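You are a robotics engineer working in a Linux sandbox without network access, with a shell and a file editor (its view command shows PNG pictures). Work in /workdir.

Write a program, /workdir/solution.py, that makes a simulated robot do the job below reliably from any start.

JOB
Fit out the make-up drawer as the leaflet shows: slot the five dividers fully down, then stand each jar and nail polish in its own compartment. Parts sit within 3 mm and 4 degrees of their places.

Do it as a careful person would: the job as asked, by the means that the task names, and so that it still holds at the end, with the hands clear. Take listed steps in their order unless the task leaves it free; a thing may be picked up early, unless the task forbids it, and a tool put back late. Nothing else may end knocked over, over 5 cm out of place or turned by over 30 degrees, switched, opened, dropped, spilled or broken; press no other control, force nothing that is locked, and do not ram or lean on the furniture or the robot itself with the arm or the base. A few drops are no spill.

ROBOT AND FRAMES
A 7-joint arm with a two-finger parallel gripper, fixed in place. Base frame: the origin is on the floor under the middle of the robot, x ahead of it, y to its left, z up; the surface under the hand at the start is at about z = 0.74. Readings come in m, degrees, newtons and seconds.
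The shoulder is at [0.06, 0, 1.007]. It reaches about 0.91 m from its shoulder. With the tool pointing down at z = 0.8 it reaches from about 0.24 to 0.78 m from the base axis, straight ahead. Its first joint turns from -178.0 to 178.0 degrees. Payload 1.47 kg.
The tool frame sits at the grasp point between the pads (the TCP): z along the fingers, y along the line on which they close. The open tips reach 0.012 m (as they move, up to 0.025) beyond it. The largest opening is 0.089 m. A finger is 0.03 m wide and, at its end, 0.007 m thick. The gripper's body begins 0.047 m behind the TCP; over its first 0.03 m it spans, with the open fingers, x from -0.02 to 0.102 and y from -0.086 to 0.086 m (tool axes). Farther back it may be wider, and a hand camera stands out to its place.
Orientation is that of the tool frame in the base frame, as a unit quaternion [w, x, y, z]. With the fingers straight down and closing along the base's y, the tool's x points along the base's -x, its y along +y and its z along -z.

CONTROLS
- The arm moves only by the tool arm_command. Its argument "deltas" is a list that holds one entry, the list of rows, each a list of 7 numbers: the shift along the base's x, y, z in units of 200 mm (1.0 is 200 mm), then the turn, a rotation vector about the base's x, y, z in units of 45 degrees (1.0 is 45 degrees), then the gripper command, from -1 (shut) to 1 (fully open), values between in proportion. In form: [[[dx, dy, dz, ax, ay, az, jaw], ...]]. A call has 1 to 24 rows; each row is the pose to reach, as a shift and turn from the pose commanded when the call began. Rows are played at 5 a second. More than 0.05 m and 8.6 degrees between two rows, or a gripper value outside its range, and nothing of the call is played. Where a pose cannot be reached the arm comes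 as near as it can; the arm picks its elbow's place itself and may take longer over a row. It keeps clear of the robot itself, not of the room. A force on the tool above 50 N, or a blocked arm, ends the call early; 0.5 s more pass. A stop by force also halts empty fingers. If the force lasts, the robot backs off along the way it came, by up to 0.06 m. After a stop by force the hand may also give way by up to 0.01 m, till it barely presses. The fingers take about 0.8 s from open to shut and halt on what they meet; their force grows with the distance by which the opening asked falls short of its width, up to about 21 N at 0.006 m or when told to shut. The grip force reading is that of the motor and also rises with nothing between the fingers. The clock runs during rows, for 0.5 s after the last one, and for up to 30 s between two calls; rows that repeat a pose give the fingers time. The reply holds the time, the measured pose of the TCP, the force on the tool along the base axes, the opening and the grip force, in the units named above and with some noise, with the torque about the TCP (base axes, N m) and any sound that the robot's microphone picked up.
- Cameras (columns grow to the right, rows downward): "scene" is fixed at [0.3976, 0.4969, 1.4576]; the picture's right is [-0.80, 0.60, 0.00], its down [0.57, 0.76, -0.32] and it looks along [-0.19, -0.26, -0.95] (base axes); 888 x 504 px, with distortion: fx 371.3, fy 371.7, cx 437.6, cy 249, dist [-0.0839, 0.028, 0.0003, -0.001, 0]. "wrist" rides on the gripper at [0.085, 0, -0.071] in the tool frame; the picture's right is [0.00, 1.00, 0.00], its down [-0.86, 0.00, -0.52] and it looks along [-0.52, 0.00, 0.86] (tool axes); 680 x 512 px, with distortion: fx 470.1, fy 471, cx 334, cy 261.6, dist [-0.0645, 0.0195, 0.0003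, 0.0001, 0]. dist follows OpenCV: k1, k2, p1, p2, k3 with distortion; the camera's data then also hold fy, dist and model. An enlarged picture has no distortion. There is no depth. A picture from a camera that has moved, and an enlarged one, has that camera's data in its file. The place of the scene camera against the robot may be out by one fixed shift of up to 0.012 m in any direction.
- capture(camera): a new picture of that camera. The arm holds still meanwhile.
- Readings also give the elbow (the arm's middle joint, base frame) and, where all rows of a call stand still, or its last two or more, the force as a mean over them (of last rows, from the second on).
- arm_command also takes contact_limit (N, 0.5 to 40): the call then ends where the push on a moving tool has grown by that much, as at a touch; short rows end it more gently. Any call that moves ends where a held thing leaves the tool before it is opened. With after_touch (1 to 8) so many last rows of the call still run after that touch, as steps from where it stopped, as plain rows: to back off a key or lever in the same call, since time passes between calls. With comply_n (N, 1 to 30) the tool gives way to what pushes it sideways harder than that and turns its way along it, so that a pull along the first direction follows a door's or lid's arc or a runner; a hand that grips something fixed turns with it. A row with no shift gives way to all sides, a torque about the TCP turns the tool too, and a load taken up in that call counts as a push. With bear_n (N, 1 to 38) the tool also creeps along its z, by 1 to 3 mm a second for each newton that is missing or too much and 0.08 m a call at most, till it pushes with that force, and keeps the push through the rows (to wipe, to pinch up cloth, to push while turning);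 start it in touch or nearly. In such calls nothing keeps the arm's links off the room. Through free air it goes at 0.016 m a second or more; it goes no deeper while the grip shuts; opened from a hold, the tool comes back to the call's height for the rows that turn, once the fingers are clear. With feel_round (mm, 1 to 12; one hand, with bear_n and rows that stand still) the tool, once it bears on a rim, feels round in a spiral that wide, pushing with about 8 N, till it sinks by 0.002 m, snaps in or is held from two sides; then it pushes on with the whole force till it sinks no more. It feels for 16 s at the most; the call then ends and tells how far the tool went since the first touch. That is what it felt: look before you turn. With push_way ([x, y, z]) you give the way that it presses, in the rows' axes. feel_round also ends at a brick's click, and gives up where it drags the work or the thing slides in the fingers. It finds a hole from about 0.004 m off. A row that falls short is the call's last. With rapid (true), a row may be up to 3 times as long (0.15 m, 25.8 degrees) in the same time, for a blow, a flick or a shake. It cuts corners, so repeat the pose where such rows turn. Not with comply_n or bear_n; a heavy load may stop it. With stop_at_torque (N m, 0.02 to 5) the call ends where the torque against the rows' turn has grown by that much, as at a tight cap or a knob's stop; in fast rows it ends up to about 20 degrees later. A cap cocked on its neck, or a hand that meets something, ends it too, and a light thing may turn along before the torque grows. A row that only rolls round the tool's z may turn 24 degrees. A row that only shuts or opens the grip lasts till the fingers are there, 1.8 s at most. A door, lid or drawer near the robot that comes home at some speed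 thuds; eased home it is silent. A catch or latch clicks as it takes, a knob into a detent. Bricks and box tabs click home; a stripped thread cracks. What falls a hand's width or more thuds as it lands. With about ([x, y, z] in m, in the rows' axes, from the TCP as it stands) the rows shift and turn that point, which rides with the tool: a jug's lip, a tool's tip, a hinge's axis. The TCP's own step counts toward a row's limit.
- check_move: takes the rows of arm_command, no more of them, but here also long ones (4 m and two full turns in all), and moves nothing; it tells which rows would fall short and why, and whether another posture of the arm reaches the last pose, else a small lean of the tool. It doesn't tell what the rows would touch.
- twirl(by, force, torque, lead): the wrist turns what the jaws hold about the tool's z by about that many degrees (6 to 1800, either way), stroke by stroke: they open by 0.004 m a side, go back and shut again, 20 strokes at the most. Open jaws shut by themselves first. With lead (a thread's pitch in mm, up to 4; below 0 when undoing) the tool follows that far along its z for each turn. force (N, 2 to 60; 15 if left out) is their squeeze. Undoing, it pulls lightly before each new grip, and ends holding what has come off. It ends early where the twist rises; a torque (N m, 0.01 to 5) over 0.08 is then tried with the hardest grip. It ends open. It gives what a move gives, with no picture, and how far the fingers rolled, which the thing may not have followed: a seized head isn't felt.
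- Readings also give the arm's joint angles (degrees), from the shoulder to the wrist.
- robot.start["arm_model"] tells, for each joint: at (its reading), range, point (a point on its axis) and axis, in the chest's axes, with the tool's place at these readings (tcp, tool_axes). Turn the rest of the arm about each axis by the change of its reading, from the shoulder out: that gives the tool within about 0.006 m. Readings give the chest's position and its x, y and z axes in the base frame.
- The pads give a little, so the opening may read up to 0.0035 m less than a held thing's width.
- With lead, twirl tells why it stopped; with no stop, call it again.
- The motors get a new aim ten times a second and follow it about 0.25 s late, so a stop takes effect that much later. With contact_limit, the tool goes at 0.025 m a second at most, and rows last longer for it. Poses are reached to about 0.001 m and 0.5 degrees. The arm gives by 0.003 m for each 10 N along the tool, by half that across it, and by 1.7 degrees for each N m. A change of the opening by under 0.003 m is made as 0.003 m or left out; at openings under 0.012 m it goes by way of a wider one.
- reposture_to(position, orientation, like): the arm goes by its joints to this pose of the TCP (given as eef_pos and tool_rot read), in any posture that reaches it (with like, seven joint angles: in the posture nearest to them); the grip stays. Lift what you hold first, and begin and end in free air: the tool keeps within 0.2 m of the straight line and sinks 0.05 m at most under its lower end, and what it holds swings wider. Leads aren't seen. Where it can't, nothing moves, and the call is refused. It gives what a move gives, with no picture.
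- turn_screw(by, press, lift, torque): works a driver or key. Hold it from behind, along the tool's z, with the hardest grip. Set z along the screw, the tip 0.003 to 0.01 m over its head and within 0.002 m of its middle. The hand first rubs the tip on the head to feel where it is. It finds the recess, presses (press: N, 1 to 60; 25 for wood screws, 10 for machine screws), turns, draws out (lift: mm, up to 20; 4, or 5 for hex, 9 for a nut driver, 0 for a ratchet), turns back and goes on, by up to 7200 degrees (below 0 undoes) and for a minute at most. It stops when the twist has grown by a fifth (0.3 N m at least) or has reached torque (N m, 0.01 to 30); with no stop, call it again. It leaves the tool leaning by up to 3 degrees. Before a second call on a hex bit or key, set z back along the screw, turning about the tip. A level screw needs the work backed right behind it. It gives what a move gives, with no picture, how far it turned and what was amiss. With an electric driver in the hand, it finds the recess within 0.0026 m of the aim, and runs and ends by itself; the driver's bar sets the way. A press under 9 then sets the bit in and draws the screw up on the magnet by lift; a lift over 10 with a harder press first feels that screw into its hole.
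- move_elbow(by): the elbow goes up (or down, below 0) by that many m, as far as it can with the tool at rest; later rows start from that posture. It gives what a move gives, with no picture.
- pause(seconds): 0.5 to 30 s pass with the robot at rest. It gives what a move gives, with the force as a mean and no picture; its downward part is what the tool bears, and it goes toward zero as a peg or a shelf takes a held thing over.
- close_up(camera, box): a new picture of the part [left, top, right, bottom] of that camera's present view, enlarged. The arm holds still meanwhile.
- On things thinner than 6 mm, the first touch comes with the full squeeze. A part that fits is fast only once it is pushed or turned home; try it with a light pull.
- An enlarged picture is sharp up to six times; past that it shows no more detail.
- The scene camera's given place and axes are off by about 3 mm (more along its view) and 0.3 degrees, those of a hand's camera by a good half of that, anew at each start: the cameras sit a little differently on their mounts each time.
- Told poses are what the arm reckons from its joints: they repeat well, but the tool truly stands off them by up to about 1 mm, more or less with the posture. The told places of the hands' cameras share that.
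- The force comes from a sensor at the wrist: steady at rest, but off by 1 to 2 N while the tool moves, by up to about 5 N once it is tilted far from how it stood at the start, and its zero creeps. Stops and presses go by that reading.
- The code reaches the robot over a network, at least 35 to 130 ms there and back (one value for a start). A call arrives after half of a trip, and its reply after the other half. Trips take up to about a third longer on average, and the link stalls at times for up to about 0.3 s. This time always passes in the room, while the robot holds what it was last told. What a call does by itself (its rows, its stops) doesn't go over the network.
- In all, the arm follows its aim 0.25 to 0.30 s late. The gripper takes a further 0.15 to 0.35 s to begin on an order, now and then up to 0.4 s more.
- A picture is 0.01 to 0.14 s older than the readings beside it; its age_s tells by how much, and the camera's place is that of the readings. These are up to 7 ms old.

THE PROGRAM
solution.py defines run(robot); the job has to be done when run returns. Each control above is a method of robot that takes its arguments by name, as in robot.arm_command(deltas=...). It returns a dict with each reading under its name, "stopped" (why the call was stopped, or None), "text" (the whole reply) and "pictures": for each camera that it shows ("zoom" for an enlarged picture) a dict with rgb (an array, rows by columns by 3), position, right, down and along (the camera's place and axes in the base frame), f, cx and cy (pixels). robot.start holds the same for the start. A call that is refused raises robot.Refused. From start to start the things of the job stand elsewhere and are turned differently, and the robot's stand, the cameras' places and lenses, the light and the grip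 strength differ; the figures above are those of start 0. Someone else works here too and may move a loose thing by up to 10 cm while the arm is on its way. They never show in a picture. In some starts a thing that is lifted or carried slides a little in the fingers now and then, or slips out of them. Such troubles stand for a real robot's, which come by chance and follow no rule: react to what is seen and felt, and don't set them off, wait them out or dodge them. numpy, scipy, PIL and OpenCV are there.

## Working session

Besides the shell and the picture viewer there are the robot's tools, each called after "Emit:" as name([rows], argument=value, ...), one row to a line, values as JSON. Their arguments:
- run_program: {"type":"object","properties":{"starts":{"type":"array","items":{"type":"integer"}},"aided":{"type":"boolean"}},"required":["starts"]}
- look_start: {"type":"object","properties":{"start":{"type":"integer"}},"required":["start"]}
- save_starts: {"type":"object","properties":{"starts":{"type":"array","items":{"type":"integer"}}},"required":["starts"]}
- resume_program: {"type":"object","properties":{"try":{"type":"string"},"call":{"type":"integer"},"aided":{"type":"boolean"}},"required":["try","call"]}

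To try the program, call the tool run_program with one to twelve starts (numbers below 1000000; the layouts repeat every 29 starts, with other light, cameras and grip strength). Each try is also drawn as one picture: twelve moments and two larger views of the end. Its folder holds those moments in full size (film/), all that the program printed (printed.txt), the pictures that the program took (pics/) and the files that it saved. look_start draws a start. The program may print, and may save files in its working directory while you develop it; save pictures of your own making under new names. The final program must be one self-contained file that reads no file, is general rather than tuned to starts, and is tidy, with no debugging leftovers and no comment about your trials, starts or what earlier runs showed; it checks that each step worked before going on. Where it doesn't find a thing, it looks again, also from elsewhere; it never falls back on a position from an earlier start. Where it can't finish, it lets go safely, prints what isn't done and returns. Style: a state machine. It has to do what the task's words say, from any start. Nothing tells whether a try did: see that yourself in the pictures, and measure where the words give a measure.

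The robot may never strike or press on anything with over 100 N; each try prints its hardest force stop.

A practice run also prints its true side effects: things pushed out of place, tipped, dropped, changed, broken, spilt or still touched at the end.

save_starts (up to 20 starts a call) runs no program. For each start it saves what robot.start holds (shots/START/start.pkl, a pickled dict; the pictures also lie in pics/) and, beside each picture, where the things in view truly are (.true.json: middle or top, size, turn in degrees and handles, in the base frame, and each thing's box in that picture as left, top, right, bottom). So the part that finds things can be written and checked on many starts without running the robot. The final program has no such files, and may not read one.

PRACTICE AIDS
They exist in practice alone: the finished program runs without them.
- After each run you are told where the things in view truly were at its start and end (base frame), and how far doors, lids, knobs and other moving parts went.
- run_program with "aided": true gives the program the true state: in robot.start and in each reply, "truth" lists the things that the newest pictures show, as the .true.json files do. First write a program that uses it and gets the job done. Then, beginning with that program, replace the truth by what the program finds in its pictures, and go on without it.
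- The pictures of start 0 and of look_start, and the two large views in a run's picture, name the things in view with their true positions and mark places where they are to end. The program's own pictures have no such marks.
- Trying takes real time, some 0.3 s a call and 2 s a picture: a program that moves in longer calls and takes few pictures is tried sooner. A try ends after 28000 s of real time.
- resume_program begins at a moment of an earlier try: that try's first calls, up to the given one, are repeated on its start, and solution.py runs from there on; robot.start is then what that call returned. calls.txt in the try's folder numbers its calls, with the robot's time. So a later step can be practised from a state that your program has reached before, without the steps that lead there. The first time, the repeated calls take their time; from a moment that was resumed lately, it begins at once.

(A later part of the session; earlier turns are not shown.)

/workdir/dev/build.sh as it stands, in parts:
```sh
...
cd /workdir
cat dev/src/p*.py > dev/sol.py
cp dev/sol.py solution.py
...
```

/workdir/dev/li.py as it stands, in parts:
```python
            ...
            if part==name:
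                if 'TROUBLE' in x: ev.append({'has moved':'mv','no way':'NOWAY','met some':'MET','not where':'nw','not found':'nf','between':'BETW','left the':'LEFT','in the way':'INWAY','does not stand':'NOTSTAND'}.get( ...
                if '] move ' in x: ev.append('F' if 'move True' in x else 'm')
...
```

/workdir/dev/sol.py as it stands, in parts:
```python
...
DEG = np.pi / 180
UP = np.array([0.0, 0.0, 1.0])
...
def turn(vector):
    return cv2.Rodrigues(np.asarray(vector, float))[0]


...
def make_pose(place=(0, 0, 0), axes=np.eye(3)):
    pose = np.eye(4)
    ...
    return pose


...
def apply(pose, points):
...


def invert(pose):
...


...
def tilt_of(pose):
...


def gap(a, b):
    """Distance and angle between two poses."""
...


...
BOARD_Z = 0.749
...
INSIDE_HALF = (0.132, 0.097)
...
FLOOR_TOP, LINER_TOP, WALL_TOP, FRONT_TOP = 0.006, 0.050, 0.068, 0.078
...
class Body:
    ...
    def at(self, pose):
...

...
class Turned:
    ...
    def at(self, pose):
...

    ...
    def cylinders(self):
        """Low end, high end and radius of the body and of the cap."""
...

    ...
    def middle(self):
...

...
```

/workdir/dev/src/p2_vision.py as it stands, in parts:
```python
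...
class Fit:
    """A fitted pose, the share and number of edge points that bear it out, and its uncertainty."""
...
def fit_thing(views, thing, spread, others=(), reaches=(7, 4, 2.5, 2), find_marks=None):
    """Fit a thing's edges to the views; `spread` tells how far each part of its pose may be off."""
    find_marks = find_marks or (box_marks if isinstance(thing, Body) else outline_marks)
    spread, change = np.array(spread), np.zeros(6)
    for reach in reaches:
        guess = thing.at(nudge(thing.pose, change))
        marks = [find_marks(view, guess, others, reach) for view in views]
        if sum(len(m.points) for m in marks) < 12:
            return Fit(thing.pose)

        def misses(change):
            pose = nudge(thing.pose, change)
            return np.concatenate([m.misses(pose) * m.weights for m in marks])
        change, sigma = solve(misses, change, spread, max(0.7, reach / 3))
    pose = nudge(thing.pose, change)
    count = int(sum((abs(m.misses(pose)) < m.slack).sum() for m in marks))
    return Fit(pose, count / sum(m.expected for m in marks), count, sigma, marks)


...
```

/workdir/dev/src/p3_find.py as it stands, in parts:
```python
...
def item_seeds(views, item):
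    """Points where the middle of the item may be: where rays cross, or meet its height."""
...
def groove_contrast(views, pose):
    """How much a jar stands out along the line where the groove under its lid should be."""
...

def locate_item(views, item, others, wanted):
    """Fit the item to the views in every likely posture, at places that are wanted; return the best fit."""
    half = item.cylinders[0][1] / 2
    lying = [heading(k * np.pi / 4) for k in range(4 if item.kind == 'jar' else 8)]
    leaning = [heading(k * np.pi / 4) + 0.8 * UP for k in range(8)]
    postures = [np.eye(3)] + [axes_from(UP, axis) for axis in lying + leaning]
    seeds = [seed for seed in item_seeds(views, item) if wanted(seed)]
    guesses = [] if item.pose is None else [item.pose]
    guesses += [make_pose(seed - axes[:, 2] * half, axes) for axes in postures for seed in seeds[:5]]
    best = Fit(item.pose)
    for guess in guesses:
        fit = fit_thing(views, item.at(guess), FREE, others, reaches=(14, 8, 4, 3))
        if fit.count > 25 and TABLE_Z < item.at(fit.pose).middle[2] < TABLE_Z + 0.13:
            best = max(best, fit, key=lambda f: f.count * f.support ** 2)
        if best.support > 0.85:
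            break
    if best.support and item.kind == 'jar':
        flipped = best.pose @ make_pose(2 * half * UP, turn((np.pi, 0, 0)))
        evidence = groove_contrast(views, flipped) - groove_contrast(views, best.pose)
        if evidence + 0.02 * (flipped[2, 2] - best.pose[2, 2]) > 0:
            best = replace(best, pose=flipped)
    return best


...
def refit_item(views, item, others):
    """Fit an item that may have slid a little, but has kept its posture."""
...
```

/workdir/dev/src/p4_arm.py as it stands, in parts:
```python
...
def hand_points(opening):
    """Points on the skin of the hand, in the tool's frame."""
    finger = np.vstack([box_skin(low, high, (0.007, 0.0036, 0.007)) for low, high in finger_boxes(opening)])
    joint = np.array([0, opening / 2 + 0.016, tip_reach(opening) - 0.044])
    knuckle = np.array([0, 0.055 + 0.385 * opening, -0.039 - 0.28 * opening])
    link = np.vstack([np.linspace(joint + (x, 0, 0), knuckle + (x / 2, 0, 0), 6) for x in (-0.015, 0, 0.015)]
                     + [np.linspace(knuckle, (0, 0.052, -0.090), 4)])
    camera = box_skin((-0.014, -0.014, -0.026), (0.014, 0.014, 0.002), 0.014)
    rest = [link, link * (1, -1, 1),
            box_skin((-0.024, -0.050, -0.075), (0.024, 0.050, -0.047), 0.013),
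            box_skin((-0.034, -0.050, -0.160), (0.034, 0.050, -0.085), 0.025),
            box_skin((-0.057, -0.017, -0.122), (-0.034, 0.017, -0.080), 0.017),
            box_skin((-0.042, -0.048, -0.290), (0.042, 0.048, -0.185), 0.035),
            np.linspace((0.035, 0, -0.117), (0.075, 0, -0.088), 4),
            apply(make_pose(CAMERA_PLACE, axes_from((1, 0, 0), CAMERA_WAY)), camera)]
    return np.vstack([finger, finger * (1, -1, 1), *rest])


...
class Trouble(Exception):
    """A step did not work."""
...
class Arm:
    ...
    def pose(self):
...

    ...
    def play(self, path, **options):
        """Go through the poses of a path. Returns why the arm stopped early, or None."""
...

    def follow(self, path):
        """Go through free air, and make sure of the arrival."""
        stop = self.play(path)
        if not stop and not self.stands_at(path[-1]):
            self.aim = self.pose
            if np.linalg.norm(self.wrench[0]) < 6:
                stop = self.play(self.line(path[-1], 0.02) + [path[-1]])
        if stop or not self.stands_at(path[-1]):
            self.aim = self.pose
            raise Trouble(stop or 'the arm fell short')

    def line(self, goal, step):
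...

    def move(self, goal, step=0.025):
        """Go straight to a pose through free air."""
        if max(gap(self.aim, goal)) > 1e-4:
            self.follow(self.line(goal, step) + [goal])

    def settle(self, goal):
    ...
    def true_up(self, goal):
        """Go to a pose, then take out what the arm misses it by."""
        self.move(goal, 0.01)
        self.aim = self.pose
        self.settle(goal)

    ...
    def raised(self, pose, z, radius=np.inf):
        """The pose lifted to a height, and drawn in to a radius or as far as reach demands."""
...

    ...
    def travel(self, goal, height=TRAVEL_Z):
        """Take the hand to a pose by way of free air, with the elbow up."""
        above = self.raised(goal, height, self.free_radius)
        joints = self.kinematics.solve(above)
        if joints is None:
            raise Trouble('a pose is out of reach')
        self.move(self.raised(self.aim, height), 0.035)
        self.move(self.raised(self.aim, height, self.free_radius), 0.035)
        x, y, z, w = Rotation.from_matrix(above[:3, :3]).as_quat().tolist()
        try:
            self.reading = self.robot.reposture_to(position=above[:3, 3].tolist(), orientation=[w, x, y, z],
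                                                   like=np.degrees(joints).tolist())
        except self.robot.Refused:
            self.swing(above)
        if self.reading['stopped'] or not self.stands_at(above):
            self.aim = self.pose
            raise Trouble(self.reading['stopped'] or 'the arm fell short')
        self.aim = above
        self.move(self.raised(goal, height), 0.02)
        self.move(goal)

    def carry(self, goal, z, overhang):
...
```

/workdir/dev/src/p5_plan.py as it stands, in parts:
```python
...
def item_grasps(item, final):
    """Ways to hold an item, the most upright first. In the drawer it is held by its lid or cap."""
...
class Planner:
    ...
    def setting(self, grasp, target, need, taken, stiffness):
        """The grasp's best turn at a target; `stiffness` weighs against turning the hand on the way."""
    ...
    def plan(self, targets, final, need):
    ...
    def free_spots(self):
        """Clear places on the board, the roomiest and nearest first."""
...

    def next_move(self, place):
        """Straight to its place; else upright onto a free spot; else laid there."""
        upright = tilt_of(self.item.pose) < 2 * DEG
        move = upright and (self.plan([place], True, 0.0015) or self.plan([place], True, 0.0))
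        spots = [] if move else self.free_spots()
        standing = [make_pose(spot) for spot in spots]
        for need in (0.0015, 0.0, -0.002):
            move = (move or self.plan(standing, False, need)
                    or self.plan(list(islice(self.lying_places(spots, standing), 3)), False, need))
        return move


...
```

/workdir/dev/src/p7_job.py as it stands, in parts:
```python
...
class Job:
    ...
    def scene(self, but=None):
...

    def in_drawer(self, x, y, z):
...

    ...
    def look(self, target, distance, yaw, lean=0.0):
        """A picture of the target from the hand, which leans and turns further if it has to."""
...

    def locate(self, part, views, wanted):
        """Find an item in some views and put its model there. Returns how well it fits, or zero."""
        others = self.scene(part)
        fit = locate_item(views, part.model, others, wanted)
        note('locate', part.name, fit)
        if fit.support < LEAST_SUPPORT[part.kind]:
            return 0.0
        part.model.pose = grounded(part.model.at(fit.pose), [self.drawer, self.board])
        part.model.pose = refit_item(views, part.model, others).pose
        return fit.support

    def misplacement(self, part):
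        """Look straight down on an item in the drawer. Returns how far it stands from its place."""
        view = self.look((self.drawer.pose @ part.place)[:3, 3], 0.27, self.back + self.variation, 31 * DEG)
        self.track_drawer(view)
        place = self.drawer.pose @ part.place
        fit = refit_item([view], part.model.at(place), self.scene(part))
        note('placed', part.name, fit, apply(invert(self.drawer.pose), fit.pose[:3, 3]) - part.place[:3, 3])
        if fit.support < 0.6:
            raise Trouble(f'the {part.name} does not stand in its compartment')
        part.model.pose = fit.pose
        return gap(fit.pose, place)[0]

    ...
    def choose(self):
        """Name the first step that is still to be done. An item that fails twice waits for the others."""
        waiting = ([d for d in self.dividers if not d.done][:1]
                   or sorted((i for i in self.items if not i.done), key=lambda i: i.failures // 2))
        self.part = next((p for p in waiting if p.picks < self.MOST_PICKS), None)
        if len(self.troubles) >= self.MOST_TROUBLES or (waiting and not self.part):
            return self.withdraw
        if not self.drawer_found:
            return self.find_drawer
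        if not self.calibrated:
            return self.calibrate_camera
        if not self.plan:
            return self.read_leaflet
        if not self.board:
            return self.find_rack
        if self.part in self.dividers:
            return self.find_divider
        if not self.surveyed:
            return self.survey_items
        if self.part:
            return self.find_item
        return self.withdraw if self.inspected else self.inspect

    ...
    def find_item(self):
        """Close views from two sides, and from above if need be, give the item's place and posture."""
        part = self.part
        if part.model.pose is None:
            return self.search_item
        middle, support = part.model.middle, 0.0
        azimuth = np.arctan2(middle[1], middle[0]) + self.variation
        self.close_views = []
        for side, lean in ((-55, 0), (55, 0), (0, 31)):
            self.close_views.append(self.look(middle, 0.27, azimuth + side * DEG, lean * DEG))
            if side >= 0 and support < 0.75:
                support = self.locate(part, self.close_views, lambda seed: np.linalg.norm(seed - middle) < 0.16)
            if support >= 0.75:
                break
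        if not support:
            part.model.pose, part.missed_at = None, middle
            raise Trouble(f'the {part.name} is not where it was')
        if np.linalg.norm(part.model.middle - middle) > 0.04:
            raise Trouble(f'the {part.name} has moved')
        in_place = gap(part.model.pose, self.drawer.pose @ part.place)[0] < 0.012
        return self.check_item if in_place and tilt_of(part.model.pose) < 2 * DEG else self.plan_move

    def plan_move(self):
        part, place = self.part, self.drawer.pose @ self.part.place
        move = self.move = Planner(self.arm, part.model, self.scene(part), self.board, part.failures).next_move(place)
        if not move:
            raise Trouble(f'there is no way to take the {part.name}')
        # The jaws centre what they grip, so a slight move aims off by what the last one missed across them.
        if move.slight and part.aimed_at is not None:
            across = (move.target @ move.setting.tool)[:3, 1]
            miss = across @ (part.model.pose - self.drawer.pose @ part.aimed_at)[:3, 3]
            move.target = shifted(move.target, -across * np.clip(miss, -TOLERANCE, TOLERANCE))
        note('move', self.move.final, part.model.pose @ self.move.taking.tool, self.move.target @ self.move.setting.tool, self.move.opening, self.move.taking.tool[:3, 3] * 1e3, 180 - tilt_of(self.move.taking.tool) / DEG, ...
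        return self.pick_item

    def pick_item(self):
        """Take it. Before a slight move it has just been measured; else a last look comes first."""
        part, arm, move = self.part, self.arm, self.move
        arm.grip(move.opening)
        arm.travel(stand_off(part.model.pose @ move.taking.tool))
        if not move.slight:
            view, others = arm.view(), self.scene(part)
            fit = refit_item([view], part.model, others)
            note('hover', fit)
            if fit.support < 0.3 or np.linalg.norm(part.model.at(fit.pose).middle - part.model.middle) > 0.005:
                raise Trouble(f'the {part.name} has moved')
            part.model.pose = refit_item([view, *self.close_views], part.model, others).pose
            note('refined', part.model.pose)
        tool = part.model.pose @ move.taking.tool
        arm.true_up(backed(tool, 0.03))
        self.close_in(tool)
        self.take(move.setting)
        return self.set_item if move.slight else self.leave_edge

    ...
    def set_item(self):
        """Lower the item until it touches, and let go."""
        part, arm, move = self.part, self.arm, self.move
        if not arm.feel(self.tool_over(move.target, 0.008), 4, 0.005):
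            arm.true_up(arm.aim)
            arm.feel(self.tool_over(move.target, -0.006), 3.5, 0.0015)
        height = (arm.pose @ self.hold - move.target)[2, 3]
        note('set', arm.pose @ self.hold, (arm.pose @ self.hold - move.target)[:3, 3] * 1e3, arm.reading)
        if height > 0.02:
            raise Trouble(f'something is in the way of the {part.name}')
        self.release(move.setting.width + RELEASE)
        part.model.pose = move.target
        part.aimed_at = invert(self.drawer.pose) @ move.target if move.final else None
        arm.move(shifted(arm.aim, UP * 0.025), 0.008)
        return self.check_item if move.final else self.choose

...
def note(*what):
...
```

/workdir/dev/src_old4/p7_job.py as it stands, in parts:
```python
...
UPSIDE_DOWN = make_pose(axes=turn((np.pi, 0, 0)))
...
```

```bash
cd /workdir; python3 - <<'E'
import re
def sub(p,a,b):
    s=open(p).read(); assert s.count(a)==1,(p,a,s.count(a)); open(p,'w').write(s.replace(a,b))
P2,P3,P4,P5,P7=('dev/src/'+f for f in('p2_vision.py','p3_find.py','p4_arm.py','p5_plan.py','p7_job.py'))
sub(P2,"            return Fit(thing.pose)\n","            return Fit(thing.pose, marks=marks)\n")
sub(P3,'''    if best.support and item.kind == 'jar':
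        flipped = best.pose @ make_pose(2 * half * UP, turn((np.pi, 0, 0)))
        evidence = groove_contrast(views, flipped) - groove_contrast(views, best.pose)
        if evidence + 0.02 * (flipped[2, 2] - best.pose[2, 2]) > 0:
            best = replace(best, pose=flipped)
    return best
''','''    return replace(best, pose=right_way_up(views, item.at(best.pose))) if best.support else best
''')
sub(P3,'''def locate_item(''','''def right_way_up(views, item):
    """The item's pose, turned end for end if it is a jar whose groove says so."""
    if item.kind != 'jar':
        return item.pose
    flipped = item.pose @ make_pose(UP * item.cylinders[0][1]) @ UPSIDE_DOWN
    return max(item.pose, flipped, key=lambda pose: groove_contrast(views, pose) + 0.02 * pose[2, 2])


def locate_item(''')
sub(P4,"-0.047), 0.013),","-0.047), 0.009),")
sub(P4,'''    def follow(self, path):
        """Go through free air, and make sure of the arrival."""
        stop = self.play(path)
''','''    def follow(self, path, **options):
        """Go through free air, and make sure of the arrival."""
        stop = self.play(path, **options)
''')
sub(P4,"stop = self.play(self.line(path[-1], 0.02) + [path[-1]])","stop = self.play(self.line(path[-1], 0.02) + [path[-1]], **options)")
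sub(P4,'''    def move(self, goal, step=0.025):
        """Go straight to a pose through free air."""
        if max(gap(self.aim, goal)) > 1e-4:
            self.follow(self.line(goal, step) + [goal])
''','''    def move(self, goal, step=0.025, **options):
        """Go straight to a pose through free air."""
        if max(gap(self.aim, goal)) > 1e-4:
            self.follow(self.line(goal, step) + [goal], **options)

    def approach(self, goal):
        """Go straight to a pose among other things, where a touch is a trouble."""
        self.move(goal, 0.01, contact_limit=8)
''')
sub(P4,'''        self.move(goal, 0.01)
        self.aim = self.pose
''','''        self.approach(goal)
        self.aim = self.pose
''')
sub(P4,'''        self.move(self.raised(goal, height), 0.02)
        self.move(goal)
''','''        self.move(self.raised(goal, height), 0.02)
        self.approach(goal)
''')
sub(P5,'''        """Straight to its place; else upright onto a free spot; else laid there."""
        upright = tilt_of(self.item.pose) < 2 * DEG
        move = upright and (self.plan([place], True, 0.0015) or self.plan([place], True, 0.0))
        spots = [] if move else self.free_spots()
''','''        """Straight to its place; else upright onto a free spot; else laid there."""
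        move = None
        if tilt_of(self.item.pose) < 2 * DEG:
            move = self.plan([place], True, 0.0015) or self.plan([place], True, 0.0)
            if move or (self.item.pose[2, 3] < BOARD_Z + 0.002 and self.is_blocked(place)):
                return move
        spots = self.free_spots()
''')
sub(P5,'''    def next_move(self, place):''','''    def is_blocked(self, place):
        return not any(self.setting(grasp, place, 0.0, grasp, 0.0) for grasp in item_grasps(self.item, True))

    def next_move(self, place):''')
sub(P7,"An item that fails twice waits for the others.","An item that keeps failing waits for the others.")
sub(P7,"i.failures // 2","i.failures // 4")
sub(P7,'''    def locate(self, part, views, wanted):
        """Find an item in some views and put its model there. Returns how well it fits, or zero."""
        others = self.scene(part)
        fit = locate_item(views, part.model, others, wanted)
''','''    def locate(self, part, views, wanted, guess=None):
        """Find an item in some views and put its model there. Returns how well it fits, or zero."""
        others = self.scene(part)
        fit = locate_item(views, part.model.at(guess), others, wanted)
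''')
sub(P7,'''    def misplacement(self, part):''','''    def locate_on_floor(self, part, views):
        """The same for an item that stands in a compartment, which only the last view, from above, shows well."""
        for seed in item_seeds(views[-1:], part.model):
            x, y, _ = apply(invert(self.drawer.pose), seed)
            if abs(x) < INSIDE_HALF[0] and abs(y) < INSIDE_HALF[1]:
                fit = refit_item(views[-1:], part.model.at(make_pose(self.in_drawer(x, y, FLOOR_TOP))), self.scene(part))
                note('on floor', part.name, fit)
                if fit.support > 0.6:
                    part.model.pose = right_way_up(views, part.model.at(fit.pose))
                    return fit.support
        return 0.0

    def misplacement(self, part):''')
s=open(P7).read()
old=s[s.index("        middle, support = part.model.middle, 0.0\n"):s.index("        if np.linalg.norm(part.model.middle - middle) > 0.04:")]
sub(P7,old,'''        guess, middle = part.model.pose, part.model.middle
        part.model.pose, part.missed_at = None, middle  # until it is seen again
        azimuth = np.arctan2(middle[1], middle[0]) + self.variation

        def near(seed):
            return np.linalg.norm(seed - middle) < 0.16
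        views = self.close_views = [self.look(middle, 0.27, azimuth + side * DEG) for side in (-55, 55)]
        if self.locate(part, views, near, guess) < 0.75:
            views.append(self.look(middle, 0.27, azimuth, 31 * DEG))
            if not (self.locate_on_floor(part, views) or self.locate(part, views, near, guess)):
                part.model.pose = None
                raise Trouble(f'the {part.name} is not where it was')
''')
sub(P7,'''            if fit.support < 0.3 or np.linalg.norm(part.model.at(fit.pose).middle - part.model.middle) > 0.005:
''','''            shift = np.linalg.norm(part.model.at(fit.pose).middle - part.model.middle)
            if fit.marks[0].expected > 20 and (fit.support < 0.3 or shift > 0.005):
''')
sub(P7,"if height > 0.02:","if height > 0.03:")
sub(P7,"raise Trouble(f'there is no way to take the {part.name}')","raise Trouble(f'there is no room to move the {part.name}')")
E
dev/build.sh dev dev/xitem.py; sed -i "s/'no way':'NOWAY'/'no room':'NOWAY'/; s/('has moved','no way',/('has moved','no room',/" dev/li.py; grep -n "def refit_item" -A9 dev/src/p3_find.py
```

```text
100:def refit_item(views, item, others):
101-    """Fit an item that may have slid a little, but has kept its posture."""
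102-    if tilt_of(item.pose) > 2 * DEG:
103-        return fit_thing(views, item, LYING, others)
104-    outline = fit_thing(views, item, STANDING, others, (14, 8, 4, 2.5))
105-    rim = fit_thing(views, item.at(outline.pose), STANDING, others, (5, 3, 2.5), rim_marks)
106-    return replace(rim, support=(outline.support + rim.support) / 2) if outline.support > 0.15 else outline
107-
108-
109-# ---------------------------------------------------------------- finding a divider that has fallen
```

```bash
cd /workdir; ls; ls dev; wc -l dev/src/*; cat dev/build.sh
```

```text
__pycache__
dev
pics
runs
shots
solution.py
start0
a1.py
a2.py
a3.py
a4.py
a5.py
a6.py
a7.py
a8.py
b1.py
b10.py
b11.py
b2.py
b3.py
b4.py
b5.py
b6.py
b7.py
b8.py
b9.py
build.sh
c1.py
c2.py
c3.py
c4.py
c5.py
c6.py
c7.py
c8.py
cases.py
crop.py
d1.py
d2.py
d3.py
data.py
dv.py
e1.py
e2.py
e3.py
e4.py
e5.py
e6.py
ev.py
f1.py
kin0.py
lg.sh
li.py
lib0.py
lr.sh
m0.png
m1.png
m2.png
m3.png
m4.png
meas.py
mkresume.py
mont.py
rect.py
sol.py
src
src_old
src_old2
src_old3
src_old4
src_old5
src_old6
src_old7
t1.py
t2.py
t3.py
t4.py
t5.py
t6.py
vis0.py
wrap.py
x1.py
x2.py
x3.py
x4.py
x5.py
xb.sh
xdrop.py
xitem.py
   267 dev/src/p1_base.py
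   387 dev/src/p2_vision.py
   248 dev/src/p3_find.py
   293 dev/src/p4_arm.py
   339 dev/src/p5_plan.py
    82 dev/src/p6_slot.py
   645 dev/src/p7_job.py
  2261 total
#!/bin/bash
# build.sh [dev]: join the parts; with "dev" add the logging wrapper
cd /workdir
cat dev/src/p*.py > dev/sol.py
cp dev/sol.py solution.py
if [ -n "$1" ]; then cat dev/wrap.py >> solution.py; fi
if [ -n "$2" ]; then cat "$2" >> solution.py; fi
python3 -m py_compile solution.py
```

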